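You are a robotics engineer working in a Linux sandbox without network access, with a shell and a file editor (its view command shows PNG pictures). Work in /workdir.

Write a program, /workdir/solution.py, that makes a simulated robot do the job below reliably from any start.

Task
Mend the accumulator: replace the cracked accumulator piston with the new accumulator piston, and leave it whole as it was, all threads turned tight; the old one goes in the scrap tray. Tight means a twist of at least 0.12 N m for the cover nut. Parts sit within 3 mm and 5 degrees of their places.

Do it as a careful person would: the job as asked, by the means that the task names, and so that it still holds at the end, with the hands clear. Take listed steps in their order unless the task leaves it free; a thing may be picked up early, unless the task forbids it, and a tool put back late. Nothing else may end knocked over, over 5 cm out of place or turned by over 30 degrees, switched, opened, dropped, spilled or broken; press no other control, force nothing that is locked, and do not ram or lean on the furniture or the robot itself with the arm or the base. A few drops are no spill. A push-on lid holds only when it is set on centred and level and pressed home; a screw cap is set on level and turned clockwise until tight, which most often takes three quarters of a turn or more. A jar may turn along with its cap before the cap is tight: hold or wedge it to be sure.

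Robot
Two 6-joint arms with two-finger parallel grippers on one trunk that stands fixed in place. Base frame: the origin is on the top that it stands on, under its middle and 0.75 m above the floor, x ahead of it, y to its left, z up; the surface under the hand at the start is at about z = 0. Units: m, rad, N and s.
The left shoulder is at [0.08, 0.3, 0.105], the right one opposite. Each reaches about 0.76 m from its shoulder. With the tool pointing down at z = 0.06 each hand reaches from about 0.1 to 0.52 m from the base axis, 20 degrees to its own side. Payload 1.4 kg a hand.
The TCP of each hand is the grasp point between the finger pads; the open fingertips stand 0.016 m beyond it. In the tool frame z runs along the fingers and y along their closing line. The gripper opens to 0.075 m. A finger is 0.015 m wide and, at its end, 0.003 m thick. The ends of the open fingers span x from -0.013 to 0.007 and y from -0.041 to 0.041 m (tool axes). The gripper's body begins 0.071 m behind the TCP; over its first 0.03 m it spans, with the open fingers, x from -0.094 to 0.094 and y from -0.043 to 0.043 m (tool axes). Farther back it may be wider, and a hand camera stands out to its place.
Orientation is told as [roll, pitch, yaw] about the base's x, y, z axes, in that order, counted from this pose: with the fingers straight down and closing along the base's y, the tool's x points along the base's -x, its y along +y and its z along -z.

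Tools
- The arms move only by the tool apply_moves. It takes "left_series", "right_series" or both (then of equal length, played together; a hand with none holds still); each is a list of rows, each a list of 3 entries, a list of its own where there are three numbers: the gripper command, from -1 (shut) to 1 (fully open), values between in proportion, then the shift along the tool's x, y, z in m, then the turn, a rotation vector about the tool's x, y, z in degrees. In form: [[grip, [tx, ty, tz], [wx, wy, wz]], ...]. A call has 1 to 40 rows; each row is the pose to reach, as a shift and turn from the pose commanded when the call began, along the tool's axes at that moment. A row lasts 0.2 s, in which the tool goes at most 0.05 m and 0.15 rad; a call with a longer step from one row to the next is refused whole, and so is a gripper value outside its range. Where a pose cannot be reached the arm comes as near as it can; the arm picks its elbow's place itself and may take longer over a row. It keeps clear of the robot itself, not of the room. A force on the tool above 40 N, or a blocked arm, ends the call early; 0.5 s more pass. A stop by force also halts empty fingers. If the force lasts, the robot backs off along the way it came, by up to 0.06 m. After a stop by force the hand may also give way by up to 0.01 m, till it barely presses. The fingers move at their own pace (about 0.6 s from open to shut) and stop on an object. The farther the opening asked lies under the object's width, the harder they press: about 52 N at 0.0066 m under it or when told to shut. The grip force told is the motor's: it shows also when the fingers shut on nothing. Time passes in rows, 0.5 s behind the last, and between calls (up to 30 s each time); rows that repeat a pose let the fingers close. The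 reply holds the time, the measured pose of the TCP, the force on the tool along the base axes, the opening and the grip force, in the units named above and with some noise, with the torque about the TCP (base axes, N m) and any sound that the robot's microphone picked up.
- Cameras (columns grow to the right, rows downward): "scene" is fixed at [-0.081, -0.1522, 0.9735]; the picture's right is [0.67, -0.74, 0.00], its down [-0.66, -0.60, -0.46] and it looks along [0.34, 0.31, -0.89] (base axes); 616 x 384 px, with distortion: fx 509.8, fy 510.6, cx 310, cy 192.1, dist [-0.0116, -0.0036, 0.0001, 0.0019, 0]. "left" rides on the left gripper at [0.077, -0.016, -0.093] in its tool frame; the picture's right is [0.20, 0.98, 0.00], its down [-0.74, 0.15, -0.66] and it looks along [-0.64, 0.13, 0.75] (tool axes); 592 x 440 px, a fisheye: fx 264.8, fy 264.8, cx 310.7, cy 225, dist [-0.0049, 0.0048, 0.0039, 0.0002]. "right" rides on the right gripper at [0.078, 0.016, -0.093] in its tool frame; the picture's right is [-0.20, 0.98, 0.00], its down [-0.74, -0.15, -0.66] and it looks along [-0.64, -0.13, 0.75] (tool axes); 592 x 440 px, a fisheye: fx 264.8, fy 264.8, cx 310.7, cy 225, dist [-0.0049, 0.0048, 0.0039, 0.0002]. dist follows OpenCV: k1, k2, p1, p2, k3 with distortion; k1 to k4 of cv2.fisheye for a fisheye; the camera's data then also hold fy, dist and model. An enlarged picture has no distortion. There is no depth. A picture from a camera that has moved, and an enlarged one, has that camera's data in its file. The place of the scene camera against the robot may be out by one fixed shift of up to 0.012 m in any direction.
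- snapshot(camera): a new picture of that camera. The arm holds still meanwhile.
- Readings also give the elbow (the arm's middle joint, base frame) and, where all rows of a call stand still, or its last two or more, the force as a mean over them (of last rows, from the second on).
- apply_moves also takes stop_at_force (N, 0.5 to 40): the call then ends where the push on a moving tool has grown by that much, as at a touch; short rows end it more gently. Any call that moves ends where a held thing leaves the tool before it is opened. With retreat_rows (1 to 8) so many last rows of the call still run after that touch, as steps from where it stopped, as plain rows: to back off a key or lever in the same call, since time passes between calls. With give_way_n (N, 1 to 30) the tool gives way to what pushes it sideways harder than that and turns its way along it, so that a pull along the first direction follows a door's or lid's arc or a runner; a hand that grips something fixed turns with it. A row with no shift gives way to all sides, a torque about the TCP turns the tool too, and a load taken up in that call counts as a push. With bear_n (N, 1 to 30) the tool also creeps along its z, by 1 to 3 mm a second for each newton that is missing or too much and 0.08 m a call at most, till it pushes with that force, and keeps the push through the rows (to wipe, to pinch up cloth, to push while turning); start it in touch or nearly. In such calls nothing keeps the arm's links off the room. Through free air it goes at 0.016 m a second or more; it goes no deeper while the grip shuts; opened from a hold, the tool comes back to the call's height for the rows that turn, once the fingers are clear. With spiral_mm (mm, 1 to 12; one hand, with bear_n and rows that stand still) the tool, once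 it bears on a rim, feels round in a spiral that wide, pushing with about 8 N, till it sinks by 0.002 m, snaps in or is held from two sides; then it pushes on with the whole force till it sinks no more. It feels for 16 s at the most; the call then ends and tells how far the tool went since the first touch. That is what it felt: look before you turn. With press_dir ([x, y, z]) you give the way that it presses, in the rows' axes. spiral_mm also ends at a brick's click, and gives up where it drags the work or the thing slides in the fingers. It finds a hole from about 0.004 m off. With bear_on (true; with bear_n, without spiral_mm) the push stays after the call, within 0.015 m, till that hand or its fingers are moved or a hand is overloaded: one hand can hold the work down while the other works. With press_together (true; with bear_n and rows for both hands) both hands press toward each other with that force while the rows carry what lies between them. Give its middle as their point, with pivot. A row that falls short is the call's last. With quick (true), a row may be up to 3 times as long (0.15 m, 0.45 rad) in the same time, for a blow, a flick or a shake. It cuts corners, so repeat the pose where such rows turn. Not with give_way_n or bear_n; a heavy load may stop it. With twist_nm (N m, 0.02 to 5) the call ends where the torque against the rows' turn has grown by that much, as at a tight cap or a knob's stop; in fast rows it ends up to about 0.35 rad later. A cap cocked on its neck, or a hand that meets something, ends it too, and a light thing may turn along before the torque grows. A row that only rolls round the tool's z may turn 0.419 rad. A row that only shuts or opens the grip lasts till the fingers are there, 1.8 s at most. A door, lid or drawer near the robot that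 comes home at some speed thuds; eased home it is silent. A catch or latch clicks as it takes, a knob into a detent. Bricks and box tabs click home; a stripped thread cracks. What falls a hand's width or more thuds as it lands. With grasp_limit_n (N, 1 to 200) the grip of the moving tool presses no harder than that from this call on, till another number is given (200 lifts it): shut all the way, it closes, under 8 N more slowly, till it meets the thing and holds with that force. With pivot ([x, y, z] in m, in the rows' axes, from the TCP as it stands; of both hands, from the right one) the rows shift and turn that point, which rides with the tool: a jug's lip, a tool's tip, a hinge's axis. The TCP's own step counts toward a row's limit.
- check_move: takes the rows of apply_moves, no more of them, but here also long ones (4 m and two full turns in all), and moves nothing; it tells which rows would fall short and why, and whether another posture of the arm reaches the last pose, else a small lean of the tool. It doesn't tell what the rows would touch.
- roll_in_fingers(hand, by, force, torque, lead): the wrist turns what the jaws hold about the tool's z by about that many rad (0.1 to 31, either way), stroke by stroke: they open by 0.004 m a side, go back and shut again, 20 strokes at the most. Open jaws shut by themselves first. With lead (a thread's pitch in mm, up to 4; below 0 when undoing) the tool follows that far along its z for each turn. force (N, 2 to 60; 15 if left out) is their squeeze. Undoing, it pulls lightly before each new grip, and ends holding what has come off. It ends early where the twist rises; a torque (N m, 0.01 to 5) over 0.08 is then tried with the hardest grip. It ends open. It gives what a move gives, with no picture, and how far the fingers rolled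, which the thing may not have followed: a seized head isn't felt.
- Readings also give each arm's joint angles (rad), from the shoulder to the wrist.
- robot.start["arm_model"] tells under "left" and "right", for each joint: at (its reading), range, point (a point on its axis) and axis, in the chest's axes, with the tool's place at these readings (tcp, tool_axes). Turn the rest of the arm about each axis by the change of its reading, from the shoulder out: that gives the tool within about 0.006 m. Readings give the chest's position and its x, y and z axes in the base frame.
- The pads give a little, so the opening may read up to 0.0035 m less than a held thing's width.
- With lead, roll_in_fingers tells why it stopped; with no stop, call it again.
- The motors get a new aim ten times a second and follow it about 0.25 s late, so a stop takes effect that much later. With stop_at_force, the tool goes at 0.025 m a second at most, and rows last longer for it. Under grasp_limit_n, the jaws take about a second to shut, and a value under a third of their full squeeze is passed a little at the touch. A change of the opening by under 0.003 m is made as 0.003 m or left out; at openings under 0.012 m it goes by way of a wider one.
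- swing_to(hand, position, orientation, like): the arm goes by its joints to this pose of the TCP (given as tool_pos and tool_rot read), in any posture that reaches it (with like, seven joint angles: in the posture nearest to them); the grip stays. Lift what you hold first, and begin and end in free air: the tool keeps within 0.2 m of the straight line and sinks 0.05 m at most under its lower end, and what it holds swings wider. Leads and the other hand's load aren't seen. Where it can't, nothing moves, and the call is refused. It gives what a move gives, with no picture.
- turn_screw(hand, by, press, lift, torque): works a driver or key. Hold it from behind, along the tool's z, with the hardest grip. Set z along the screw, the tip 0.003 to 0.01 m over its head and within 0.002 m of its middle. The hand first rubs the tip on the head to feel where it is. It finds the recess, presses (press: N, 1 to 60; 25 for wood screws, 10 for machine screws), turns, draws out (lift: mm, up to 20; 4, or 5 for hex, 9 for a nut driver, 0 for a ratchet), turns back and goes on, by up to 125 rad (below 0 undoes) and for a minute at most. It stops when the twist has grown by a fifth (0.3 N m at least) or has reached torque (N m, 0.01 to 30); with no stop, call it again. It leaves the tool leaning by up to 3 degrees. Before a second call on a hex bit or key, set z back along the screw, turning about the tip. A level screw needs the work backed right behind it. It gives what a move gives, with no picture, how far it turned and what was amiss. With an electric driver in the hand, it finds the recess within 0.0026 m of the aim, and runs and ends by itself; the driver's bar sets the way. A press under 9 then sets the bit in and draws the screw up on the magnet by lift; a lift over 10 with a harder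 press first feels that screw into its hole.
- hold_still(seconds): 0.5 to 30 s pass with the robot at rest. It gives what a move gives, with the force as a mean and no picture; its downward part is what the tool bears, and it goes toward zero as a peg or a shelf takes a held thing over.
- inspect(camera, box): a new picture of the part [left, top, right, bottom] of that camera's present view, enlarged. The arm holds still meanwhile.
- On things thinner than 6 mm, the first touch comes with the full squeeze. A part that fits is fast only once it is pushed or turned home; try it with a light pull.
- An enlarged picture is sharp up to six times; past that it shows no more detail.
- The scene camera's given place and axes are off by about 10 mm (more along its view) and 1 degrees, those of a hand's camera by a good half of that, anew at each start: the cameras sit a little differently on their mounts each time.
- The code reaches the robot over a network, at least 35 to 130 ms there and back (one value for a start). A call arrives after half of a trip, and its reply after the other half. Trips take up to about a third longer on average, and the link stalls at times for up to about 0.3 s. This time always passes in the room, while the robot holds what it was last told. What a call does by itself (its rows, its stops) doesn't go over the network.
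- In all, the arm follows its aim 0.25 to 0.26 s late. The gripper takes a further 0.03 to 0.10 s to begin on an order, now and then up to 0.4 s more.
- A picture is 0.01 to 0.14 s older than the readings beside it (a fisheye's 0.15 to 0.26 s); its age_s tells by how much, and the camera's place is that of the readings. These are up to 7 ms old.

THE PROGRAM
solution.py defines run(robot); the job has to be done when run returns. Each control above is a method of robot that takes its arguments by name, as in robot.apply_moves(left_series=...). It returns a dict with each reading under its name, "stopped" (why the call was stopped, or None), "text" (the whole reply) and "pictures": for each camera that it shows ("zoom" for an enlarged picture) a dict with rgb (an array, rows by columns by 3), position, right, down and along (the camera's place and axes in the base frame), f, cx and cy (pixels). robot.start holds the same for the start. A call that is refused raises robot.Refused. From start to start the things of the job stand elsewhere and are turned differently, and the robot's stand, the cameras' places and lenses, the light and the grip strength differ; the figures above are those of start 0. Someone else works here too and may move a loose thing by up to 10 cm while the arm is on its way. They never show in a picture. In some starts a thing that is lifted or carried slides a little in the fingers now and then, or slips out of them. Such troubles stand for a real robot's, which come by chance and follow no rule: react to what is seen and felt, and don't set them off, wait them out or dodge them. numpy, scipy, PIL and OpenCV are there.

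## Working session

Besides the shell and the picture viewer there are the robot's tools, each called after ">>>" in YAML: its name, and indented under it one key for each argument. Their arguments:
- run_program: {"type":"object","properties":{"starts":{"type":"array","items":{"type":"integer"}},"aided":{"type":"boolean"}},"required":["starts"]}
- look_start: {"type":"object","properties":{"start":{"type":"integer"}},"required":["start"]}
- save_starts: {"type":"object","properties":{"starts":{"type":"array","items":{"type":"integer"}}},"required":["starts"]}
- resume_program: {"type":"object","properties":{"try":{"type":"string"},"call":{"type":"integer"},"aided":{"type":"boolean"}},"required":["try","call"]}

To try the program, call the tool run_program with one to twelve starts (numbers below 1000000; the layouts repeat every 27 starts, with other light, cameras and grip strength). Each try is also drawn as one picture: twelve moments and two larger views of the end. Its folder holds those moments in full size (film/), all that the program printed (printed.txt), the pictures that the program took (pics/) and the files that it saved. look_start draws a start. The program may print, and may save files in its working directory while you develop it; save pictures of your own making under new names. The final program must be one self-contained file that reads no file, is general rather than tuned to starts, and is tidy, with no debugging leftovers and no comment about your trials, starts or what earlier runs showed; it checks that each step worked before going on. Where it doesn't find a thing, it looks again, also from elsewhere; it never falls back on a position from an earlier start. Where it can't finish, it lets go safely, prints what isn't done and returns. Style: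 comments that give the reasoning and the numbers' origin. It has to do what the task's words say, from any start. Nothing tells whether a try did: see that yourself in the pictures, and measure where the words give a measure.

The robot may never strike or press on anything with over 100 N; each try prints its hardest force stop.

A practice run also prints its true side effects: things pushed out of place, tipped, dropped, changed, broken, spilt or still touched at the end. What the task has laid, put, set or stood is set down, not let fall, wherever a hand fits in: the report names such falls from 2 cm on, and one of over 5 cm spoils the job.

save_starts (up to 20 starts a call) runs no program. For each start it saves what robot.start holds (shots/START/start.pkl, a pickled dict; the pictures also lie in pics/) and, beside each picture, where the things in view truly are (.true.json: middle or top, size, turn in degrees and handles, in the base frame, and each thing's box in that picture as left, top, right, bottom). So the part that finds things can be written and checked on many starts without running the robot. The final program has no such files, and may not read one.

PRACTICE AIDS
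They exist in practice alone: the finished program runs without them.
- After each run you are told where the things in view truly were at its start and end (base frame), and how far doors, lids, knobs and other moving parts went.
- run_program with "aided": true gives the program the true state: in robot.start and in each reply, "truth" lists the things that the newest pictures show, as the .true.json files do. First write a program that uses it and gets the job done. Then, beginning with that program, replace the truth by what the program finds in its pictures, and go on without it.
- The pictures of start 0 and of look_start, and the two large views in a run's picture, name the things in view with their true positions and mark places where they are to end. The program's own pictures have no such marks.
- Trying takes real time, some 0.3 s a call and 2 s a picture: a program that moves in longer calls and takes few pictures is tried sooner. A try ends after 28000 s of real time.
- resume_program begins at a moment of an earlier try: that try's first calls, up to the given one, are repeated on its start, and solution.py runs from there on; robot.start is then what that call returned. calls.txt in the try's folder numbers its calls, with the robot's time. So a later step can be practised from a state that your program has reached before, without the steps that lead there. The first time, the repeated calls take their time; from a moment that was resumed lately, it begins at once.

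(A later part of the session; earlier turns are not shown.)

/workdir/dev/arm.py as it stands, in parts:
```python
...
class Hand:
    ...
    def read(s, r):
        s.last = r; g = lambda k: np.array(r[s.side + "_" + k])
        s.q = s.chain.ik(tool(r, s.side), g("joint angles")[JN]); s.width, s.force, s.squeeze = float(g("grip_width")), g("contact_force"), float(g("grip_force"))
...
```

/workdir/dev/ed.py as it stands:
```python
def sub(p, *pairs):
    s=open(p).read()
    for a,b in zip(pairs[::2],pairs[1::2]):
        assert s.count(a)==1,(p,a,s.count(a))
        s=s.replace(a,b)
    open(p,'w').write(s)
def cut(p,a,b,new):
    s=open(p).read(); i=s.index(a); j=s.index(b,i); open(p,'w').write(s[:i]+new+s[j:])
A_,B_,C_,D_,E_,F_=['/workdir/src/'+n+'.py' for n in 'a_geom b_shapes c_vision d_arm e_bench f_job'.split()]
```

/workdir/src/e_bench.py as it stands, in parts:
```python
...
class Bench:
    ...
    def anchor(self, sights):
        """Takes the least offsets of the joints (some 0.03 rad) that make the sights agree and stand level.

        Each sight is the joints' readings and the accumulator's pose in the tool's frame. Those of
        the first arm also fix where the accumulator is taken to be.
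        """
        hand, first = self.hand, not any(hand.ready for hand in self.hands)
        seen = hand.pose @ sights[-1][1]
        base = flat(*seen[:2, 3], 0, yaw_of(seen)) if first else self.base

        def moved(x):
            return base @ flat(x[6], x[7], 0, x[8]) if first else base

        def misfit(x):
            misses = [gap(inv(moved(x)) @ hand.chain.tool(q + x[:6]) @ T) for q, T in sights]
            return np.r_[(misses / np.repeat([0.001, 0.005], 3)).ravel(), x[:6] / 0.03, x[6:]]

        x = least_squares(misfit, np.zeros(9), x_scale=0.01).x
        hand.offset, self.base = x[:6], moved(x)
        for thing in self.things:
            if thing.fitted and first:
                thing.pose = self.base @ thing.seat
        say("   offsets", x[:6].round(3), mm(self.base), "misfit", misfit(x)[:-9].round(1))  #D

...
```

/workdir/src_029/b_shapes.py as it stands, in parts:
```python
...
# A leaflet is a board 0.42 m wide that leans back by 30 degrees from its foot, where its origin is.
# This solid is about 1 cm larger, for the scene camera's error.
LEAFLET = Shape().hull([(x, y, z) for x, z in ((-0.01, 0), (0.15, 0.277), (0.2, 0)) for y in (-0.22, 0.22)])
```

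```bash
cd /workdir && sed -n 1,330p src/f_job.py
```

```text
# ---------------------------------------------------------------- the job

PITCH = 0.00125         # of the studs' thread
TWIST = 0.25            # N m: twice what is asked, since the reading is good to only about 0.1 N m
WRIST = 6.2             # N m per rad that the wrist's roll lags its aim (measured against a tight nut)
LEANS = np.linspace(0, 0.6, 6)      # at 0.6 rad the gripper's body is still 1.5 cm above the fingertips
ROLLS = np.array([0, 1, -1, 2, -2, 3, -3]) * np.pi / 6


class Lost(Exception):
    """A part is not where it should be, so that its step begins anew; the text says what was noticed."""


class Job(Bench):
    """The steps of the repair. One arm does them; the other helps with what is out of its reach."""

    # ---- getting about

    def go(self, *goals, **options):
        """A move through free air that has to arrive, load and all."""
        arrived = self.hand.move(*goals, **options)
        self.check_load()
        if not arrived:
            why = self.hand.reply["stopped"]
            raise Stuck(f"the arm was stopped on its way ({why})") if why else Beyond("a place is out of reach")

    def check_load(self):
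        if self.load and self.hand.width < self.load.width[0] - 0.002:
            self.load.pose, self.load = self.hand.pose @ self.held, None
            raise Lost("slipped from the fingers")
        if self.load and "left the tool" in (self.hand.reply["stopped"] or ""):
            raise Lost("came loose in the fingers")

    def height(self):
        """The TCP's height for travel."""
        return TRAVEL + (max(self.held[2, 3], TIP) if self.load else TIP)

    def route(self, goal):
        """Up, over and down, drawn in as far as the leaflets demand.

        Nearer than 0.2 m to its foot the arm has no room to roll the hand.
        """
        chain, z, ways = self.hand.chain, self.height(), []
        top = [np.r_[u[:2], max(z, u[2]), u[3:]] for u in map(chain.polar, (self.hand.pose, goal))]
        for most in (np.inf, 0.28, 0.24, 0.2):
            swing = [np.r_[u[0], np.clip(u[1], 0.2, most), u[2:]] for u in top if not 0.2 <= u[1] <= most]
            ways.append([chain.cartesian(u) for u in top[:1] + swing + top[1:]] + [goal])
        return max(ways, key=lambda way: min(round(self.leeway(self.hand.poses(*way)), 3), 0.025))

    def reaches(self, goal, *further):
        """Whether the hand can travel to goal, and on from there."""
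        way = self.route(goal) + list(further)
        return self.leeway(self.hand.poses(*way)) > 0 and self.hand.can(*way)

    def travel(self, goal):
        way = self.route(goal)
        if self.hand.adrift:
            self.go(way[0], pace=0.015)
            self.hand.settle()
        note("leeway", 0, flat(0, len(way) / 1000, self.leeway(self.hand.poses(*way))))  #D
        self.go(*way, exact=True)

    def reach(self, goal, tolerance):
        """After an exact move: makes up for what the readings say is missing. Height matters less."""
        for _ in range(3):
            if np.linalg.norm((goal - self.hand.pose)[:3, 3] * [1, 1, 0.6]) > tolerance:
                self.go(goal, pace=0.012, exact=True)

    def park(self, hand):
        """Lifts an arm, draws it in to 0.2 m from its foot, and turns it away from the middle."""
        u, away = hand.chain.polar(hand.pose), 0.5 * np.sign(hand.chain.base[1])
        ways = [[hand.chain.cartesian(np.r_[b, r, max(z, u[2]), 0, 0, roll])
                 for b, r, roll in ((u[0], u[1], u[5]), (u[0], 0.2, 0), (away, 0.2, 0))] for z in (0.2, 0.3)]
        hand.move(*max(ways, key=lambda way: min(self.leeway(hand.poses(*way)), 0.01)))

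    def vantage(self, p, z=0.135):
        """A pose over p, or as near as the leaflets and the arm's reach allow; the camera looks ahead."""
        chain, z = self.hand.chain, max(z, self.height())
        spans = [*np.arange(min(chain.span(p), 0.44), 0.21, -0.02), 0.21]
        poses = [chain.cartesian(np.r_[chain.bearing(p), span, z, 0, 0, 0]) for span in spans]
        return next((T for T in poses if self.leeway([T]) > 0.03), poses[-1])

    def look_at(self, p, radius):
        """Goes to where the camera sees p, and takes a picture; None if the hand cannot get there."""
        if not self.reaches(self.vantage(p)):
            return None
        self.travel(self.vantage(p))
        return self.hand.look(np.r_[p[:2], 0], radius)

    def fan(self, first):
        """Points across the bench in front of the arm, 0.15 m apart, those near first ahead."""
        chain = self.hand.chain
        points = [chain.cartesian(np.r_[b * np.sign(chain.base[1]), r, 0, 0, 0, 0])[:3, 3]
                  for r in (0.23, 0.38) for b in np.arange(-1.3, 1.1, 0.15 / r)]
        return sorted((p for p in points if abs(p[1]) < SIDE), key=lambda p: np.linalg.norm(p[:2] - first[:2]))

    def look_round(self):
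        """Swings the drawn-in arm across the bench, and yields at each halt the point that its camera faces.

        That high and that near its foot the hand passes whatever stands there.
        """
        chain = self.hand.chain
        for bearing in np.linspace(0.5, -1.3, 6) * np.sign(chain.base[1]):
            lookout = chain.cartesian(np.r_[bearing, 0.2, 0.2, 0, 0, 0])
            if self.reaches(lookout):
                self.travel(lookout)
                yield chain.cartesian(np.r_[bearing, 0.3, 0, 0, 0, 0])[:3, 3]

    def use(self, hand):
        """Puts that arm to work. At first it measures its camera's place and its joints' offsets, and looks about."""
        if hand is not self.hand:
            self.park(self.hand)
            self.hand = hand
        if hand.ready:
            return
        if not any(hand.calibrate() for _ in self.look_round()):
            raise Beyond("the camera does not make out the fingers")
        hand.grip(self.cover.opening)
        sights = []
        for p in self.look_round():
            seen, rating = self.discover(p)
            if rating > 0.55:           # it rates 0.65 to 0.9, the leaflet's prints of it under 0.4
                sights.append((hand.q, inv(hand.pose) @ seen))
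                self.anchor(sights)
        if not sights:
            raise Beyond("the accumulator is not to be seen")
        best = {thing: SEEN for thing in (self.tray, self.new) if thing.pose is None}
        for p in self.look_round():
            view = hand.look(p, 0.3)
            for thing in [thing for thing in best if best[thing] < SURE]:
                seen, rating = self.match(self.dress(view, thing), thing, flat(*p), 0.22, 0)
                if rating > best[thing]:
                    thing.pose, best[thing] = seen, rating
            self.chart(view)
        self.find_leaflets()
        hand.ready = True

    def behold(self):
        self.travel(self.vantage(self.base[:3, 3], 0.125))
        return self.sight()

    # ---- finding things

    def survey(self):
        """Finds what there is, picks the arm for the accumulator, and plans where each part is laid down."""
        for hand in self.hands:
            self.park(hand)
        try:
            self.use(self.hands[0])
        except Beyond:
            self.use(self.hands[1])
        # The left arm has the free side of the bench, so it takes the job unless it is clearly farther.
        self.main = min(self.hands, key=lambda hand: hand.chain.span(self.base[:3, 3]) - 0.02 * (hand.side == "left"))
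        self.use(self.main)
        self.behold()
        self.scout(self.nuts + [self.cover, self.spring], 0.035)

    def scout(self, things, margin, *helpers):
        """Gives parts places to be laid on; where the chart shows no room, it is drawn anew."""
        hands = [self.hand, *helpers]
        if not self.plan(things, margin, hands):
            for p in self.look_round():
                self.chart(self.hand.look(p, 0.3))
            if not self.plan(things, margin, hands):
                raise Stuck("there is no room to lay a part down")

    def find(self, thing):
        """Looks for a thing round where it last was, on the accumulator and in the tray, then all over the bench."""
        last, looks = self.base[:3, 3], []
        if thing.pose is not None:
            last = thing.centre
            perches = [(self.base, (0.005, SEAT, DECK, STUD_TOP)), (self.tray.pose, (TRAY_FLOOR,))]
            looks = [(last, (0.02, 0.12), (0,))] + [
                (T[:3, 3], (0.06,), levels) for T, levels in perches
                if thing is not self.tray and T is not None and apart(T, thing.pose) < 0.15]
        for p, spans, levels in looks + [(p, (0.12,), (0,)) for p in self.fan(last)]:
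            view = self.look_at(p, 0.12 + 0.5 * thing.shape.radius)
            if view and any(self.seek(view, thing, p, span, levels) for span in spans):
                return
        raise Beyond(f"the {thing.name} is not to be found")

    # ---- taking things

    def approach(self, thing, leans):
        """The most natural heading and lean (the first is best) that leave the hand room at a loose part.

        The fingers lean about their closing line, so that they still lie flat against the part.
        """
        bearing, options = self.hand.chain.bearing(thing.centre), []
        for yaw, lean in product({round(thing.square(bearing + roll), 6) for roll in ROLLS}, leans):
            T = thing.grasp(yaw, lean)
            room = self.clearance(T, self.hand.opening, thing)
            # A part on its side comes upright only from a grip that does not point toward its top.
            fitting = not lies_on_side(thing.pose) or T[:3, 2] @ thing.pose[:3, 2] < 0.4
            if fitting and room > 0.002 and self.hand.holds(raised(T, 0.012)):
                cost = abs(yaw - bearing) + 6 * abs(abs(lean) - leans[0]) + 200 * max(0.012 - room, 0)
                options.append((cost, yaw, lean))
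        for _, yaw, lean in sorted(options):
            if self.reaches(thing.grasp(yaw, lean)):
                say("   approach %.0f lean %.2f" % (np.degrees(yaw - bearing), lean))  #D
                return yaw, lean
        raise Beyond(f"the hand cannot get at the {thing.name}")

    def shut(self, thing):
        """Closes on a part; False, with the fingers open again, if the width is not the part's."""
        hand = self.hand
        hand.grip(thing.width[0])       # shut all the way at once, a finger would strike a fixed part with 40 N
        hand.grip(0)
        say("   shut", thing.name, hand.width, hand.reply[hand.side + "_grip_force"])  #D
        if not thing.width[0] <= hand.width <= thing.width[1]:
            hand.grip(thing.opening)
            return False
        self.load, self.gripped = thing, inv(hand.pose) @ thing.pose
        self.gripped[1, 3] = 0          # the pads centre it
        self.held = self.gripped
        return True

    def lift(self):
        """Draws the load straight up, slowly while it may still be in its guide."""
        start, thing = self.hand.pose, self.load
        self.hand.move(raised(start, 0.03), pace=0.006, swing=0.1)
        self.check_load()
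        if self.hand.pose[2, 3] < start[2, 3] + 0.02:
            raise Stuck(f"the {thing.name} does not come away")
        thing.fitted = False

    def take_out(self, thing, lean):
        """Takes a part from its seat in the accumulator."""
        hand, thing.pose = self.hand, self.base @ thing.seat
        hand.grip(thing.opening)
        grasps = (thing.grasp(hand.chain.bearing(thing.centre) + roll, lean) for roll in ROLLS)
        goal = next((T for T in grasps if self.reaches(T)), None)
        if goal is None:
            raise Beyond(f"the hand cannot get at the {thing.name}")
        self.travel(raised(goal, 0.03))
        self.reach(raised(goal, 0.03), 0.003)
        if self.at_seat(self.sight(), thing):
            self.reach(raised(goal, 0.003), 0.001)
            self.sight()
            self.reach(goal, 0.0008)
            if self.shut(thing):
                return self.lift()
        raise Lost("was not met in its seat")

    def take(self, thing, leans):
        """Comes down on a loose part and lifts it. It may be moved meanwhile, so each look must agree with the last."""
        yaw, lean = self.approach(thing, leans)
        self.travel(raised(thing.grasp(yaw, lean), 0.035))
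        for rise, allowed in ((0.035, 0.015), (0.008, 0.005)):
            self.reach(raised(thing.grasp(yaw, lean), rise), 0.002)
            if not self.spot(thing, allowed):
                return False
            yaw = thing.square(yaw)
        self.reach(thing.grasp(yaw, lean), 0.0008)
        if self.shut(thing):
            self.lift()
        return self.load is thing

    def turn_up(self, thing):
        """Turns a fallen part by 1.2 rad, from where it tips onto its foot, or from its head onto its side.

        The fingers take it leaning one way and let go leaning the other. The wrist does that only
        across the arm, and the gripper needs room; else the part is first carried to where it can.
        """
        self.scout([thing], 0.1)
        place = self.places.pop(thing)[:3, 3]
        if self.take(thing, (LEANS[-1], -LEANS[-1], 0)):
            grip = self.hand.pose
            lean = np.arcsin(grip[:3, 2] @ turn(0, 0, heading(grip))[:, 0])
            goals = [stance(place, self.hand.chain.bearing(place) + roll, -lean) @ flat(0, 0, -PAD) for roll in ROLLS]
            goals = [raised(T, max(-put(T @ self.held, thing.shape.points)[:, 2].min(), 0.0075)) for T in goals[::-1]]
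            goals = (T for T in goals if self.hand.holds(T, 0.1) and self.clearance(T, thing.opening) > 0.005)
            goal = next((T for T in goals if self.reaches(T)), None)
            if goal is None:
                raise Stuck(f"there is no room to stand the {thing.name} up")
            self.travel(raised(goal, 0.03))
            self.lower(goal)

    def pick_up(self, thing, least):
        """Takes a part from wherever it lies, upright and with the fingers leaning by least or more."""
        for _ in range(9):
            self.hand.grip(thing.opening + 0.008)
            self.find(thing)
            if not thing.upright:
                self.turn_up(thing)
            elif self.take(thing, LEANS[LEANS >= least]):
                return
        raise Stuck(f"the {thing.name} cannot be picked up")

    # ---- putting things down

    def carrying(self, place, yaw):
        """The pose in which the hand faces yaw and has its load upright at a place."""
        level = flat(*place[:3, 3]) @ inv(self.held)
        return flat(*place[:3, 3], yaw - heading(level)) @ inv(self.held)

    def hold_over(self, place, yaws=None):
        """A pose that holds the load at a place, with room for the hand; yaws are its headings, the best first."""
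        if yaws is None:
            yaws = self.hand.chain.bearing(place[:3, 3]) + ROLLS
        poses = [self.carrying(place, yaw) for yaw in yaws]
        costs = [0.25 * k + 200 * max(0.012 - self.clearance(T, self.load.opening, self.tray), 0)
                 + 2 * (not self.hand.holds(T)) for k, T in enumerate(poses)]
        for k in np.argsort(costs):
            if self.hand.holds(poses[k], 0.15) and self.reaches(poses[k]):
                return poses[k]
        raise Beyond(f"there is no way to bring the {self.load.name} to its place")

    def press(self, goal, beyond=0.005):
        """Lowers the load to just beyond goal, and tells how far above that aim it came to rest.

        The arm gives about 2 N per mm, so this is a light touch that needs no force reading.
        """
        aim = raised(goal, -beyond)
        self.hand.move(aim, pace=0.004, swing=0.1)
        self.check_load()
        return self.hand.pose[2, 3] - aim[2, 3]

    def let_go(self):
        """Eases the push, opens, and rises clear of the part."""
        hand, thing = self.hand, self.load
        hand.move(hand.pose)
        thing.pose, self.load = hand.pose @ self.held, None
        hand.grip(thing.opening)
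        self.go(raised(hand.pose, 0.03), pace=0.01)

    def lower(self, goal, most=0.025):
        """Feels for the surface that the load meets at that pose or up to most below it, and lets go there."""
```

```bash
cd /workdir && sed -n 331,620p src/f_job.py; cat dev/dbg2.py; cat mk3.sh
```

```text
        self.reach(raised(goal, 0.014), 0.0015)
        for depth in np.arange(-0.001, most, 0.005):
            short = self.press(goal, depth)
            say("   set down", depth, "short %.1f" % (short * 1000), self.hand.reply[self.hand.side + "_contact_force"])  #D
            if short > 0.003:
                break
        self.let_go()

    def set_down(self, place):
        """Stands the load on the table or in the tray; True if it is then seen there."""
        goal, thing = self.hold_over(place), self.load
        self.travel(raised(goal, 0.03))
        self.measure(self.hand.look(put(self.hand.pose @ self.held, thing.shape.middle), thing.shape.radius + 0.03))
        self.lower(self.carrying(place, heading(goal)))
        thing.level = place[2, 3]
        thing.pose = flat(*thing.pose[:2, 3], thing.level, yaw_of(thing.pose))
        return self.spot(thing, 0.015)

    def lay(self, thing, *helpers):
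        """Lays a part on its planned place, if that is still free, or on one that the helpers reach too."""
        for _ in range(4):
            if helpers or thing not in self.places:
                self.scout([thing], 0.035, *helpers)
            place = self.places.pop(thing)
            view = self.look_at(place[:3, 3], 0.13)
            if view:
                self.chart(view)
            margin = self.margins(thing, {})[np.linalg.norm(self.cells - place[:3, 3], axis=2).argmin()]
            say("   place margin %.3f" % margin)  #D
            if margin > -0.003:         # the chart is good to about one cell, and its edges are blurred outward
                if not self.set_down(place):
                    self.find(thing)
                return
        raise Stuck(f"there is no room for the {thing.name}")

    def scrap(self, thing):
        """Stands a part in the middle of the tray."""
        for _ in range(4):
            self.find(self.tray)
            self.travel(raised(self.hold_over(raised(self.tray.pose, TRAY_FLOOR)), 0.06))
            if self.spot(self.tray, 0.015):
                break
        else:
            raise Stuck("the scrap tray does not stay put")
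        if not (self.set_down(flat(*self.tray.pose[:2, 3], TRAY_FLOOR)) and self.spot(self.tray, 0.015)):
            raise Lost("is not seen in the tray")

    def insert(self, thing, mouth, yaws=None):
        """Brings the load over its seat by sight, and lowers it past the mouth (a height) till it sits.

        Depth along the line of sight is the least sure, so after a miss it tries to both sides of that first.
        """
        hand, seat = self.hand, self.base @ thing.seat
        rest = FREE if thing in self.nuts else seat[2, 3]

        def thirds():
            """The headings at which the cover's holes meet the studs, first the one that puts it back as it was."""
            return [heading(seat @ flat(0, 0, 0, k * THIRD) @ inv(self.held)) for k in range(3)]

        def goal(z, shift=(0, 0)):
            facing = min(thirds(), key=lambda a: abs(wrap(a - yaw))) if thing is self.cover else yaw
            return self.carrying(flat(*seat[:2, 3], z, yaw) @ flat(*shift), facing)

        yaw = heading(self.hold_over(flat(*seat[:2, 3], mouth + 0.005), thirds() if thing is self.cover else yaws))
        self.travel(goal(TRAVEL))
        self.sight()
        for shift in np.array([(0, 0), (0, 0), (1, 0), (-1, 0), (0, 1), (0, -1), (2, 0), (-2, 0)]) * 0.0012:
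            for _ in range(3):
                self.reach(goal(mouth + 0.004, shift), 0.0005)
                self.sight()
                off = (hand.pose - goal(mouth + 0.004, shift))[:3, 3]
                say("   off", (off * 1000).round(1))  #D
                if np.linalg.norm(off[:2]) < 0.0006:
                    break
            self.press(goal(mouth, shift))
            foot = (hand.pose @ self.held)[2, 3]
            say("   entered to %.1f" % ((mouth - foot) * 1000), hand.reply[hand.side + "_contact_force"])  #D
            if foot < mouth - 0.0025:
                self.press(goal(rest), 0.003)
                self.sight()
                foot = (hand.pose @ self.held)[2, 3]
                say("   above its seat %.1f" % ((foot - rest) * 1000), hand.reply[hand.side + "_contact_force"])  #D
                if foot < rest + 0.0025:
                    return
            hand.move(raised(hand.pose, mouth + 0.008 - foot), pace=0.006, swing=0.1)
        raise Lost("does not go into its place")

    def fit_part(self, thing, mouth):
        self.insert(thing, mouth)
        self.let_go()
        thing.pose = self.base @ thing.seat
        thing.fitted = self.at_seat(self.sight(), thing)
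        if not thing.fitted:
            raise Lost("does not sit in its place")

    # ---- the nuts

    def window(self, nut, flats):
        """The two ends (yaws) of the longest stroke that the arm has at a stud, best with the pads on flats."""
        p = put(self.base, nut.seat[:3, 3]) + (0, 0, nut.grip)
        bearing = self.hand.chain.bearing(p)
        # The wrist rolls 2.06 rad either way. Strokes are whole sixths of a turn, which keeps the flats in line.
        strokes = [(low, span) for span in (np.pi, THIRD, np.pi / 3) for low in np.arange(-1.9, 1.9 - span, 0.1)]
        for low, span in sorted(strokes, key=lambda s: 4 * abs(wrap(bearing + s[0] - flats, np.pi / 3))
                                + 0.5 * abs(s[0] + s[1] / 2) - 3 * s[1]):
            if self.reaches(stance(p, bearing + low), stance(p, bearing + low + span)):
                say("   window", np.degrees([low, span, wrap(bearing + low - flats, np.pi / 3)]).round())  #D
                return bearing + low, bearing + low + span
        raise Stuck("the hand has no room to turn a nut")

    def come_down_on(self, nut, yaw):
        """From just over a nut: sees how high it stands, and shuts on it."""
        hand = self.hand
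        for _ in range(3):
            if self.at_seat(self.sight(), nut):
                p = np.r_[put(self.base, nut.seat[:3, 3])[:2], nut.pose[2, 3] + nut.grip]
                self.reach(stance(p + (0, 0, 0.013), yaw), 0.002)
                hand.move(stance(p, yaw), pace=0.008)
                say("   down", ((hand.pose[:3, 3] - p) * 1000).round(1))  #D
                if hand.pose[2, 3] < p[2] + 0.003 and self.shut(nut):
                    return p
            self.go(stance(put(self.base, nut.seat[:3, 3]) + (0, 0, nut.grip + 0.025), yaw), pace=0.01, exact=True)
        raise Lost("was not met on its stud")

    def roll_back(self, nut, p, start, end):
        """Opens, and goes back for the next stroke high enough for the fingers to pass the cover's boss."""
        self.load = None
        self.hand.grip(nut.opening)
        if self.hand.adrift:
            self.travel(stance(p + (0, 0, 0.013), start))
        else:
            self.go(stance(p + (0, 0, 0.013), end), stance(p + (0, 0, 0.013), start), swing=0.33, exact=True)

    def unscrew(self, nut):
        """Undoes a nut stroke by stroke, and ends holding it above its stud."""
        hand = self.hand
        hand.grip(nut.opening)
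        low, high = self.window(nut, yaw_of(nut.pose))
        self.travel(stance(nut.pose[:3, 3] + (0, 0, nut.grip + 0.025), low))
        rise = PITCH * (high - low) / (2 * np.pi)
        for _ in range(int(1.5 * (FREE - DECK) / rise)):
            p = self.come_down_on(nut, low)
            hand.move(stance(p + (0, 0, rise), high), swing=0.3)
            if nut.pose[2, 3] + rise > FREE - 0.002:
                # A pull of 6 mm is some 10 N: a nut still on the thread lets the readings rise by 1 mm.
                start = hand.pose
                hand.move(raised(start, 0.006))
                say("   pull %.1f" % ((hand.pose - start)[2, 3] * 1000))  #D
                if hand.pose[2, 3] > start[2, 3] + 0.003:
                    return self.lift()
                hand.move(start)
            self.roll_back(nut, p, low, high)
        raise Stuck("a nut does not come off")

    def tight(self):
        """After a stop on torque: whether the nut stands a steady twist well over the 0.12 N m asked."""
        hand = self.hand
        for _ in range(4):
            # The wrist's own friction makes up as much as 0.12 N m of the reading.
            twist = hand.reply[hand.side + "_moment"][2]
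            say("   twist", twist)  #D
            if twist > 0.32:
                hand.twist(-twist / WRIST)
                return True
            hand.twist(np.clip((0.4 - twist) / WRIST, 0.02, 0.09))
        return False

    def screw_on(self, nut):
        """Sets the nut in the fingers on its stud and turns it down tight."""
        hand = self.hand
        low, high = self.window(nut, hand.chain.bearing(put(self.base, nut.seat[:3, 3])) + np.pi / 2)
        self.insert(nut, STUD_TOP, [high])
        nut.fitted, nut.pose = True, hand.pose @ self.held
        drop = PITCH * (high - low) / (2 * np.pi)
        p = np.r_[put(self.base, nut.seat[:3, 3])[:2], hand.pose[2, 3] - 0.001]
        for _ in range(int(1.6 * (FREE - DECK) / drop)):
            # A fast stroke would run 0.35 rad past the stop, so the last ones are slow.
            close = nut.pose[2, 3] - drop < DECK + 0.0013
            ended = not hand.move(stance(p - (0, 0, drop), low), swing=0.13 if close else 0.3, twist_nm=TWIST)
            done = ended and nut.pose[2, 3] - drop < DECK + 0.002 and self.tight()
            self.roll_back(nut, p, high, low)
            if done:
                self.at_seat(self.sight(), nut)
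                return
            p = self.come_down_on(nut, high)
        self.roll_back(nut, p, high, high)
        raise Lost("does not turn tight")

    # ---- the whole

    def fetch(self, thing):
        """Takes a part from wherever it is; the cracked piston with as much lean as the arm needs at the tray."""
        least = 0
        if thing is self.old and self.tray.pose is not None:
            p = self.tray.centre + (0, 0, thing.grip + 0.012)
            least = next((a for a in LEANS if self.hand.holds(stance(p, self.hand.chain.bearing(p), a))), 0)
        if not thing.fitted:
            self.pick_up(thing, least)
        elif thing in self.nuts:
            self.unscrew(thing)
        else:
            self.take_out(thing, least)

    def recover(self, thing):
        """After a part has got away: notes whether it has stayed in its seat, or fallen back into it."""
        self.hand.grip(thing.opening)
        thing.fitted = False
        if self.hand is self.main and apart(thing.pose, self.base @ thing.seat) < 0.03:
            thing.fitted = self.at_seat(self.behold(), thing)

    def shift(self, thing, put_away):
        """Takes a part and puts it away. It begins anew if the part gets lost, and with the other arm if it must."""
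        hand = self.main
        for _ in range(7):
            try:
                if self.load:
                    stage("relay " + thing.name, self)  #D
                    self.lay(thing, *[hand] * (hand is not self.hand))
                self.use(hand)
                stage("take " + thing.name, self)  #D
                self.fetch(thing)
                stage("put " + thing.name, self)  #D
                # Fitting takes the main arm and an upright grip, for a nut an exact one. Else it is gripped anew.
                lean = np.arccos(min(1, -self.held[2, 2]))
                if thing is self.old or (hand is self.main and lean < (0.08 if thing in self.nuts else 0.3)):
                    return put_away(thing)
                hand = self.main
            except Beyond as what:
                print(f"For the {self.hand.side} arm, {what}.")
                hand = next(other for other in self.hands if other is not self.hand)
            except Lost as what:
                print(f"The {thing.name} {what}.")
                stage("lost " + thing.name, self)  #D
                if not self.load:
                    self.recover(thing)
        raise Stuck(f"the {thing.name} did not get there in seven goes")

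    def steps(self):
        """The job's steps, each with its name."""
        def step_for(name, thing, put_away):
            return name, lambda: self.shift(thing, put_away)

        return [("finding the accumulator", self.survey),
                *(step_for("undoing a cover nut", nut, self.lay) for nut in self.nuts),
                step_for("taking off the cover", self.cover, self.lay),
                step_for("taking out the spring", self.spring, self.lay),
                step_for("scrapping the cracked piston", self.old, self.scrap),
                step_for("fitting the new piston", self.new, lambda part: self.fit_part(part, SEAT)),
                step_for("fitting the spring", self.spring, lambda part: self.fit_part(part, PISTON_Z + 0.044)),
                step_for("fitting the cover", self.cover, lambda part: self.fit_part(part, STUD_TOP)),
                *(step_for("tightening a cover nut", nut, self.screw_on) for nut in self.nuts)]

    def wind_up(self):
        """Sets down what is still in the fingers, at the worst on whatever is below, and draws the arm back."""
        troubles = Stuck, Lost, self.robot.Refused
        for put_away in (self.lay, lambda _: self.lower(self.hand.pose, TRAVEL + 0.03)):
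            if self.load and not self.load.fitted:
                with suppress(*troubles):
                    put_away(self.load)
        with suppress(*troubles):
            if self.load:
                self.let_go()
            self.park(self.hand)


def run(robot):
    job = Job(robot)
    steps = job.steps()
    for k, (name, action) in enumerate(steps):
        try:
            action()
        except (Stuck, Lost, robot.Refused) as trouble:
            print(f"Stopped while {name}: {trouble}. Not done:", "; ".join(name for name, _ in steps[k:]))
            break
    else:
        print("The accumulator is mended and the cracked piston is in the scrap tray.")
    job.wind_up()
    stage("end", job)  #D

# ---- development aids
import pickle, traceback, time as _time
np.set_printoptions(precision=4, suppress=True, linewidth=160)
LOG, TRACE, CALL0, SHOWN = [], open("trace.txt", "w"), 0, 0
def mm(T): return " ".join("%.1f" % x for x in np.r_[T[:3, 3] * 1000, np.degrees(gap(T)[3:])])
def say(*a): print(len(LOG) - 1 + CALL0, *a, file=TRACE, flush=True)
def note(tag, rating, T):
    say("     ", tag, "%.2f/%.2f" % (rating, SHOWN), mm(T)); LOG[-1][2].setdefault("notes", []).append((tag, rating, T))
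def freeze(job):
    def enc(o):
        if isinstance(o, Shape): return ("#shape", [k for k in ("NUT", "COVER", "SPRING", "PISTON", "TRAY") if globals()[k] is o][0])
        if callable(o): return ("#shape", o.__name__)
        if isinstance(o, Thing): return ("#thing", job.things.index(o))
        if isinstance(o, Hand): return ("#hand", o.side)
        if isinstance(o, dict): return ("#dict", [(enc(k), enc(v)) for k, v in o.items()])
        if isinstance(o, list): return [enc(x) for x in o]
        return o
    hands = {h.side: {k: ({a: b for a, b in v.items() if a != "pictures"} if k == "reply" else {**v, "rgb": np.zeros(v["rgb"].shape[:2] + (0,))} if k == "lens" else v.__dict__ if k == "chain" else v) for k, v in h.__dict__.items() if k != "robot"} for h in job.hands}
    return pickle.dumps((enc({k: v for k, v in job.__dict__.items() if k not in ("cells", "robot")}), [enc(t.__dict__) for t in job.things], hands))
def thaw(robot, data):
    state, things, hands = pickle.loads(data); H = {}
    for side, d in hands.items():
        h = H[side] = Hand.__new__(Hand); h.__dict__.update(d); h.robot = robot; h.chain = Chain.__new__(Chain); h.chain.__dict__.update(d["chain"])
    keep = globals()["Hand"]; globals()["Hand"] = lambda r, s: H[s]; job = Job(robot); globals()["Hand"] = keep; T = list(job.things)
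    def dec(o):
        if isinstance(o, tuple) and o and isinstance(o[0], str) and o[0][0] == "#":
            return globals()[o[1]] if o[0] == "#shape" else T[o[1]] if o[0] == "#thing" else H[o[1]] if o[0] == "#hand" else {dec(k): dec(v) for k, v in o[1]}
        if isinstance(o, list): return [dec(x) for x in o]
        return o
    for t, d in zip(T, things):
        d = dec(d); t.__dict__.update({k: v for k, v in d.items() if k in ("pose", "fitted", "level")})
    job.__dict__.update(dec(state))
    return job
STATES = {}
def stage(tag, job):
    t = next((l[2]["time"] for l in LOG[::-1] if "time" in l[2]), 0)
    say("==", tag, "t", t); STATES[len(LOG) - 1 + CALL0] = (tag, freeze(job)); pickle.dump(STATES, open("states.pkl", "wb"))
class Rec:
    def __init__(s, r):
        s._r = r; s.start = r.start; s.Refused = r.Refused; LOG.append(("start", {}, s._strip(r.start))); s.last = {}
    def _strip(s, d):
        return {k: ({c: {a: b for a, b in p.items() if a != "rgb"} for c, p in v.items()} if k == "pictures" else v) for k, v in d.items()}
    def __getattr__(s, n):
        def f(**kw):
            try:
                r = getattr(s._r, n)(**kw)
            except s.Refused as e:
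                LOG.append((n, kw, {"refused": str(e)})); say("   !! refused", n, e); raise
            LOG.append((n, kw, s._strip(r)))
            for l in r["text"].split("\n"):
                if n != "check_move" and any(k in l for k in ("out of reach", "stopped", "sound", "heard")) or (n == "swing_to" and ":" not in l[:22]): say("   !!", l[:170])
            ts = [t for t in r.get("truth") or [] if "centre" in t and any(k in t["name"] for k in ("accumulator", "nut", "narrow", "tray"))]
            new = {(t["name"], tuple(t["centre"]), t["yaw"], t["tilt"]) for t in ts}
            if n == "inspect":
                for k in sorted(new - set(s.last)): say("         true", k[0], (np.array(k[1]) * 1000).round().astype(int).tolist(), k[2], k[3]); s.last[k] = 1
            return r
        return f
_look = Hand.look
def _look2(self, at, radius):
    v = _look(self, at, radius); LOG[-1][2].update(cast=v.cast, view=v.pose, hand=self.pose, width=self.width); return v
Hand.look = _look2
_fingers = make_fingers
def make_fingers(w):
    s = _fingers(w); s.w = w; return s
def shape_name(s): return getattr(s, "w", None) if hasattr(s, "w") else [k for k in ("NUT", "COVER", "SPRING", "PISTON", "TRAY", "STEM", "BOSS", "OPEN_BODY", "CLOSED_BODY", "LEAFLET", "PLATE") if globals()[k] is s][0]
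_search = search
def search(view, shape, poses, shifts, pitch, sigma, tint=None, alone=True, tries=3):
    T, r = _search(view, shape, poses, shifts, pitch, sigma, tint, alone, tries)
    pts = put(T, view.outline(shape, T)[0]); global SHOWN; SHOWN = view.shows(pts).mean() if len(pts) else 0
    LOG[-1][2].setdefault("searches", []).append(dict(pose=view.pose, blockers=[(shape_name(s), B) for s, B in view.blockers], shape=shape_name(shape), poses=poses, shifts=shifts.astype(np.float32) if len(shifts) < 40000 else None, pitch=pitch, sigma=sigma, tint=tint and tint.__name__, alone=alone, tries=tries, T=T, rating=r, shown=SHOWN))
    return T, r
_run = run
def run(robot):
    try:
        main(Rec(robot))
    except Exception:
        print(traceback.format_exc()[-900:]); say(traceback.format_exc())
    finally:
        pickle.dump(LOG, open("log.pkl", "wb")); TRACE.close()
def main(robot): _run(robot)
#!/bin/bash
# mk3.sh [exp.py] [run call]   development build
cd /workdir; { cat src/[a-z]_*.py dev/dbg2.py
if [ -n "$2" ]; then python3 -c "
import base64,zlib,sys,pickle
d=pickle.load(open('runs/$2/states.pkl','rb'))[$3]; print('# '+d[0]); print('import base64,zlib; CALL0 = $3; STATE = zlib.decompress(base64.b64decode(%r))'%base64.b64encode(zlib.compress(d[1])).decode())"; fi
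if [ -n "$1" ]; then cat "$1"; fi; } > solution.py; python3 -c "import ast;ast.parse(open('solution.py').read())"; python3 -m pyflakes solution.py 2>/dev/null | head
```

```bash
cd /workdir && python3 - <<'EOF'
exec(open('/workdir/dev/ed.py').read())
sub(E_, '''        x = least_squares(misfit, np.zeros(9), x_scale=0.01).x
''','''        x = least_squares(misfit, np.zeros(9), x_scale=0.01, loss="soft_l1").x      # one poor sight must not rule
''')
sub(B_, '''# This solid is about 1 cm larger, for the scene camera's error.''','''# This solid is about 1 cm larger, since its foot is found only that well.''')
EOF
./mk3.sh; cp -r src src_037
```

```text
(no output)
```

>>> run_program:
  starts: [32,35,63,37,38,39]
  aided: true

```text
start 32: the program ran to its end; ended at 2053 s after 1338 calls; force stops 0; side effects: none; picture: runs/037_start32/film.png
truly, at the start (base frame, m): new accumulator piston middle [0.213, 0.318, 0.022], turned 35.0 degrees; accumulator cover middle [0.198, 0.18, 0.067], turned -90.0 degrees; cover nut middle [0.238, 0.18, 0.065], turned -90.0 degrees; cover nut middle [0.158, 0.226, 0.065], turned -90.0 degrees; cover nut middle [0.159, 0.134, 0.065], turned -90.0 degrees; scrap tray top [0.27, 0.0, 0.004], turned -90.0 degrees; leaflet middle [0.514, -0.42, 0.133], turned -90.0 degrees; pump cover middle [0.26, -0.25, 0.012], turned -90.0 degrees; leaflet middle [0.456, 0.179, 0.133], turned -90.0 degrees; pump dowel middle [0.305, -0.455, 0.017], turned -90.0 degrees; pump dowel middle [0.305, -0.495, 0.017], turned -90.0 degrees; pump body middle [0.185, -0.42, 0.018], turned -90.0 degrees; outer rotor middle [0.15, -0.275, 0.006], turned -90.0 degrees; pump screw middle [0.305, -0.535, 0.014], turned -90.0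 degrees; pump screw middle [0.305, -0.575, 0.014], turned -90.0 degrees; scrap tray middle [0.27, 0.0, 0.014], turned -90.0 degrees
truly, at the end (base frame, m): new accumulator piston middle [0.185, 0.18, 0.05], turned -48.0 degrees; accumulator cover middle [0.199, 0.18, 0.067], turned -90.0 degrees; cover nut middle [0.238, 0.18, 0.064], turned 64.0 degrees; cover nut middle [0.158, 0.226, 0.064], turned -64.0 degrees; cover nut middle [0.158, 0.134, 0.064], turned -78.0 degrees; cracked accumulator piston middle [0.272, -0.002, 0.026], turned -102.0 degrees; scrap tray top [0.27, 0.0, 0.004], turned -90.0 degrees; pump body middle [0.185, -0.42, 0.018], turned -90.0 degrees; pump dowel middle [0.305, -0.455, 0.017], turned -90.0 degrees; pump dowel middle [0.305, -0.495, 0.017], turned -90.0 degrees; pump screw middle [0.305, -0.535, 0.014], turned -90.0 degrees; outer rotor middle [0.15, -0.275, 0.006], turned -90.0 degrees; pump cover middle [0.26, -0.25, 0.012], turned -90.0 degrees; pump screw middle [0.305, -0.575, 0.014], turned -90.0 degrees; leaflet middle [0.514, -0.42, 0.133], turned -90.0 degrees; cross screwdriver middle [0.19, -0.645, 0.015], turned -110.0 degrees
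The accumulator is mended and the cracked piston is in the scrap tray.

start 35: the program ran to its end; ended at 1696 s after 929 calls; force stops 0; side effects: none; picture: runs/037_start35/film.png
truly, at the start (base frame, m): new accumulator piston middle [0.087, 0.147, 0.022], turned -133.0 degrees; accumulator cover middle [0.198, 0.03, 0.067], turned -90.0 degrees; cover nut middle [0.238, 0.03, 0.065], turned -90.0 degrees; cover nut middle [0.158, 0.076, 0.065], turned -90.0 degrees; cover nut middle [0.159, -0.016, 0.065], turned -90.0 degrees; scrap tray top [0.103, -0.141, 0.004], turned 11.0 degrees; leaflet middle [0.43, 0.149, 0.133], turned -99.0 degrees; pump cover middle [0.26, -0.4, 0.012], turned -90.0 degrees; inner rotor middle [0.315, 0.55, 0.028], turned -92.0 degrees; leaflet middle [0.514, -0.57, 0.133], turned -90.0 degrees; outer rotor middle [0.15, -0.425, 0.006], turned -90.0 degrees; pump dowel middle [0.305, -0.605, 0.017], turned -90.0 degrees; scrap tray middle [0.103, -0.141, 0.014], turned 11.0 degrees; pump body middle [0.185, -0.57, 0.018], turned -90.0 degrees; pump dowel middle [0.305, -0.645, 0.017], turned -90.0 degrees; pump screw middle [0.305, -0.685, 0.014], turned -90.0 degrees
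truly, at the end (base frame, m): accumulator cover middle [0.198, 0.03, 0.067], turned -90.0 degrees; cover nut middle [0.238, 0.03, 0.064], turned 38.0 degrees; cover nut middle [0.159, 0.076, 0.064], turned 94.0 degrees; cover nut middle [0.159, -0.016, 0.064], turned 87.0 degrees; cracked accumulator piston middle [0.101, -0.145, 0.026], turned -109.0 degrees; scrap tray top [0.103, -0.141, 0.004], turned 11.0 degrees; pump cover middle [0.26, -0.4, 0.012], turned -90.0 degrees; outer rotor middle [0.15, -0.425, 0.006], turned -90.0 degrees; inner rotor middle [0.315, 0.55, 0.028], turned -92.0 degrees; pump body middle [0.185, -0.57, 0.018], turned -90.0 degrees; pump dowel middle [0.305, -0.605, 0.017], turned -90.0 degrees; pump dowel middle [0.305, -0.645, 0.017], turned -90.0 degrees; leaflet middle [0.43, 0.149, 0.133], turned -99.0 degrees; leaflet middle [0.514, -0.57, 0.133], turned -90.0 degrees; scrap tray middle [0.103, -0.141, 0.014], turned 11.0 degrees; cross screwdriver middle [0.19, -0.795, 0.015], turned -110.0 degrees
The accumulator is mended and the cracked piston is in the scrap tray.

start 63: the program ran to its end; ended at 1638 s after 959 calls; force stops 0; side effects: none; picture: runs/037_start63/film.png
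truly, at the start (base frame, m): new accumulator piston middle [0.149, -0.16, 0.022], turned -38.0 degrees; accumulator cover middle [0.197, -0.013, 0.067], turned -135.0 degrees; cover nut middle [0.225, -0.041, 0.065], turned -135.0 degrees; cover nut middle [0.201, 0.048, 0.065], turned -135.0 degrees; cover nut middle [0.136, -0.017, 0.065], turned -135.0 degrees; scrap tray top [0.322, -0.06, 0.004], turned 164.0 degrees; leaflet middle [0.426, -0.238, 0.133], turned -135.0 degrees; inner rotor middle [0.647, 0.272, 0.028], turned -137.0 degrees; scrap tray middle [0.322, -0.06, 0.014], turned 164.0 degrees
truly, at the end (base frame, m): accumulator cover middle [0.196, -0.013, 0.067], turned -135.0 degrees; cover nut middle [0.225, -0.041, 0.064], turned 40.0 degrees; cover nut middle [0.201, 0.048, 0.064], turned 40.0 degrees; cover nut middle [0.136, -0.017, 0.064], turned 25.0 degrees; cracked accumulator piston middle [0.321, -0.058, 0.026], turned -123.0 degrees; scrap tray top [0.322, -0.06, 0.004], turned 164.0 degrees; leaflet middle [0.426, -0.238, 0.133], turned -135.0 degrees; leaflet middle [-0.004, -0.66, 0.133], turned -135.0 degrees; pump cover middle [-0.064, -0.361, 0.012], turned -135.0 degrees
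The accumulator is mended and the cracked piston is in the scrap tray.

start 37: the program ran to its end; ended at 1719 s after 996 calls; force stops 1, the hardest at 40 N; side effects: none; picture: runs/037_start37/film.png
truly, at the start (base frame, m): new accumulator piston middle [0.195, 0.111, 0.022], turned 32.0 degrees; accumulator cover middle [0.298, -0.02, 0.067], turned -90.0 degrees; cover nut middle [0.338, -0.02, 0.065], turned -90.0 degrees; cover nut middle [0.258, 0.026, 0.065], turned -90.0 degrees; cover nut middle [0.259, -0.066, 0.065], turned -90.0 degrees; scrap tray top [0.412, 0.027, 0.004], turned 164.0 degrees; pump cover middle [0.36, -0.45, 0.012], turned -90.0 degrees; inner rotor middle [0.415, 0.5, 0.028], turned -92.0 degrees; outer rotor middle [0.25, -0.475, 0.006], turned -90.0 degrees; scrap tray middle [0.412, 0.027, 0.014], turned 164.0 degrees; leaflet middle [0.616, -0.044, 0.133], turned -89.0 degrees; pump body middle [0.285, -0.62, 0.018], turned -90.0 degrees; pump dowel middle [0.405, -0.655, 0.017], turned -90.0 degrees; leaflet middle [0.614, -0.62, 0.133], turned -90.0 degrees; pump dowel middle [0.405, -0.695, 0.017], turned -90.0 degrees
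truly, at the end (base frame, m): accumulator cover middle [0.298, -0.021, 0.067], turned -90.0 degrees; cover nut middle [0.338, -0.02, 0.064], turned 80.0 degrees; cover nut middle [0.259, 0.026, 0.064], turned -84.0 degrees; cover nut middle [0.259, -0.066, 0.064], turned 88.0 degrees; cracked accumulator piston middle [0.411, 0.027, 0.026], turned -98.0 degrees; scrap tray top [0.412, 0.027, 0.004], turned 164.0 degrees; outer rotor middle [0.25, -0.475, 0.006], turned -90.0 degrees; pump cover middle [0.36, -0.45, 0.012], turned -90.0 degrees; inner rotor middle [0.415, 0.5, 0.028], turned -92.0 degrees; pump body middle [0.285, -0.62, 0.018], turned -90.0 degrees; pump dowel middle [0.405, -0.695, 0.017], turned -90.0 degrees
The accumulator is mended and the cracked piston is in the scrap tray.

start 38: the program ran to its end; ended at 1592 s after 929 calls; force stops 0; side effects: none; picture: runs/037_start38/film.png
truly, at the start (base frame, m): new accumulator piston middle [0.108, 0.1, 0.022], turned -155.0 degrees; accumulator cover middle [0.248, 0.08, 0.067], turned -90.0 degrees; cover nut middle [0.288, 0.08, 0.065], turned -90.0 degrees; cover nut middle [0.208, 0.126, 0.065], turned -90.0 degrees; cover nut middle [0.209, 0.034, 0.065], turned -90.0 degrees; scrap tray top [0.179, -0.069, 0.004], turned 64.0 degrees; pump cover middle [0.31, -0.35, 0.012], turned -90.0 degrees; outer rotor middle [0.2, -0.375, 0.006], turned -90.0 degrees; leaflet middle [0.488, 0.11, 0.133], turned -80.0 degrees; leaflet middle [0.564, -0.52, 0.133], turned -90.0 degrees; pump dowel middle [0.355, -0.555, 0.017], turned -90.0 degrees; pump body middle [0.235, -0.52, 0.018], turned -90.0 degrees; pump dowel middle [0.355, -0.595, 0.017], turned -90.0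 degrees; inner rotor middle [0.365, 0.6, 0.028], turned -92.0 degrees; scrap tray middle [0.179, -0.069, 0.014], turned 64.0 degrees; pump screw middle [0.355, -0.635, 0.014], turned -90.0 degrees
truly, at the end (base frame, m): accumulator cover middle [0.248, 0.081, 0.067], turned -90.0 degrees; cover nut middle [0.288, 0.08, 0.064], turned 51.0 degrees; cover nut middle [0.209, 0.126, 0.064], turned -12.0 degrees; cover nut middle [0.209, 0.034, 0.064], turned -89.0 degrees; outer rotor middle [0.2, -0.375, 0.006], turned -90.0 degrees; pump cover middle [0.31, -0.35, 0.012], turned -90.0 degrees; pump body middle [0.235, -0.52, 0.018], turned -90.0 degrees; pump dowel middle [0.355, -0.555, 0.017], turned -90.0 degrees; pump dowel middle [0.355, -0.595, 0.017], turned -90.0 degrees; inner rotor middle [0.365, 0.6, 0.028], turned -92.0 degrees; leaflet middle [0.564, -0.52, 0.133], turned -90.0 degrees; scrap tray middle [0.179, -0.069, 0.014], turned 64.0 degrees; cross screwdriver middle [0.24, -0.745, 0.015], turned -110.0 degrees; leaflet middle [0.488, 0.11, 0.133], turned -80.0 degrees
The accumulator is mended and the cracked piston is in the scrap tray.

start 39: the program ran to its end; ended at 1828 s after 1012 calls; force stops 0; side effects: none; picture: runs/037_start39/film.png
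truly, at the start (base frame, m): new accumulator piston middle [0.262, -0.144, 0.022], turned -20.0 degrees; accumulator cover middle [0.298, 0.03, 0.067], turned -90.0 degrees; cover nut middle [0.338, 0.03, 0.065], turned -90.0 degrees; cover nut middle [0.258, 0.076, 0.065], turned -90.0 degrees; cover nut middle [0.259, -0.016, 0.065], turned -90.0 degrees; scrap tray top [0.414, 0.074, 0.004], turned 72.0 degrees; pump cover middle [0.36, -0.4, 0.012], turned -90.0 degrees; outer rotor middle [0.25, -0.425, 0.006], turned -90.0 degrees; scrap tray middle [0.414, 0.074, 0.014], turned 72.0 degrees; inner rotor middle [0.415, 0.55, 0.028], turned -92.0 degrees; pump body middle [0.285, -0.57, 0.018], turned -90.0 degrees; pump dowel middle [0.405, -0.605, 0.017], turned -90.0 degrees; leaflet middle [0.614, -0.57, 0.133], turned -90.0 degrees; leaflet middle [0.608, -0.012, 0.133], turned -91.0 degrees; pump dowel middle [0.405, -0.645, 0.017], turned -90.0 degrees; pump screw middle [0.405, -0.685, 0.014], turned -90.0 degrees
truly, at the end (base frame, m): accumulator cover middle [0.298, 0.03, 0.067], turned -90.0 degrees; cover nut middle [0.338, 0.03, 0.064], turned -123.0 degrees; cover nut middle [0.259, 0.076, 0.064], turned 52.0 degrees; cover nut middle [0.259, -0.016, 0.064], turned 44.0 degrees; cracked accumulator piston middle [0.415, 0.074, 0.026], turned -73.0 degrees; scrap tray top [0.414, 0.074, 0.004], turned 71.0 degrees; outer rotor middle [0.25, -0.425, 0.006], turned -90.0 degrees; pump cover middle [0.36, -0.4, 0.012], turned -90.0 degrees; pump body middle [0.285, -0.57, 0.018], turned -90.0 degrees; inner rotor middle [0.415, 0.55, 0.028], turned -92.0 degrees; pump dowel middle [0.405, -0.605, 0.017], turned -90.0 degrees; pump dowel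 middle [0.405, -0.645, 0.017], turned -90.0 degrees; scrap tray middle [0.414, 0.074, 0.014], turned 71.0 degrees; leaflet middle [0.614, -0.57, 0.133], turned -90.0 degrees; cross screwdriver middle [0.29, -0.795, 0.015], turned -110.0 degrees
The accumulator is mended and the cracked piston is in the scrap tray.
```

```bash
cd /workdir; for r in runs/037_*; do echo "#### $r"; grep -c . $r/trace.txt; grep -E '!!|lost|relay' $r/trace.txt | grep -v -i 'twist\|torque' | cut -c1-170 | head -12; grep -E 'twist [0-9-]' $r/trace.txt | awk '{printf "%s ", $3}'; echo; done; grep -n -B12 -A8 'force' runs/037_start37/trace.txt | cut -c1-200 | head -70
```

```text
#### runs/037_start32
961
-0.19 0.34 -0.17 0.29 0.4 -0.22 0.3 0.35 
#### runs/037_start35
717
-0.05 0.36 -0.12 0.34 -0.15 0.38 
#### runs/037_start37
765
141    !! stopped in row 3 (right hand): the force on the tool passed its limit at 40 N (the readings are from after the stop); the commanded pose is now the measured one
-0.18 0.44 -0.1 0.37 -0.19 0.36 
#### runs/037_start38
714
-0.2 0.41 -0.14 0.39 -0.15 0.36 
#### runs/037_start39
766
673    !! left hand out of reach, approached as far as the arm can: row 1 (row 1: the arm can't take that pose from this posture; short by 0.0 m and 0.052 rad)
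-0.17 0.37 -0.18 0.38 -0.26 0.24 0.33 
#### runs/037_start63
739
-0.12 0.35 -0.17 0.46 -0.16 0.34 
78-124    down [-0.8  0.1 -0.5]
79-126    shut cover nut 0.014 58.0
80-130          true cover nut [338, -20, 66] -90.0 0
81-130       sight 0.62/0.90 0.1 -0.4 -0.2 -0.1 0.1 -0.0
82-130       seat cover nut 0.71/0.77 0.0 0.0 1.2 0.0 0.0 0.1
83-131    down [-0.2  0.7 -0.3]
84-133    shut cover nut 0.0173 58.1
85-137          true cover nut [338, -20, 66] 90.0 0
86-137       sight 0.61/0.88 -0.4 0.2 -0.4 -0.0 -0.0 0.0
87-137       seat cover nut 0.76/1.00 0.1 -0.0 1.8 0.0 0.0 -1.3
88-138    down [-0.9  0.2 -1.4]
89-140    shut cover nut 0.0173 57.8
90:141    !! stopped in row 3 (right hand): the force on the tool passed its limit at 40 N (the readings are from after the stop); the commanded pose is now the measured one
91-144       leeway 0.00/1.00 0.0 3.0 156.1 0.0 0.0 0.0
92-146          true cover nut [338, -20, 66] 103.0 0
93-146       sight 0.62/0.87 0.5 -0.4 -0.3 -0.0 -0.1 -0.0
94-146       seat cover nut 0.70/1.00 0.1 -0.0 1.8 0.0 0.0 13.3
95-147    down [ 1.  -0.7  0.1]
96-149    shut cover nut 0.014 57.0
97-153          true cover nut [338, -20, 67] -89.0 0
98-153       sight 0.62/0.91 -0.7 -0.0 0.6 -0.0 0.1 -0.0
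```

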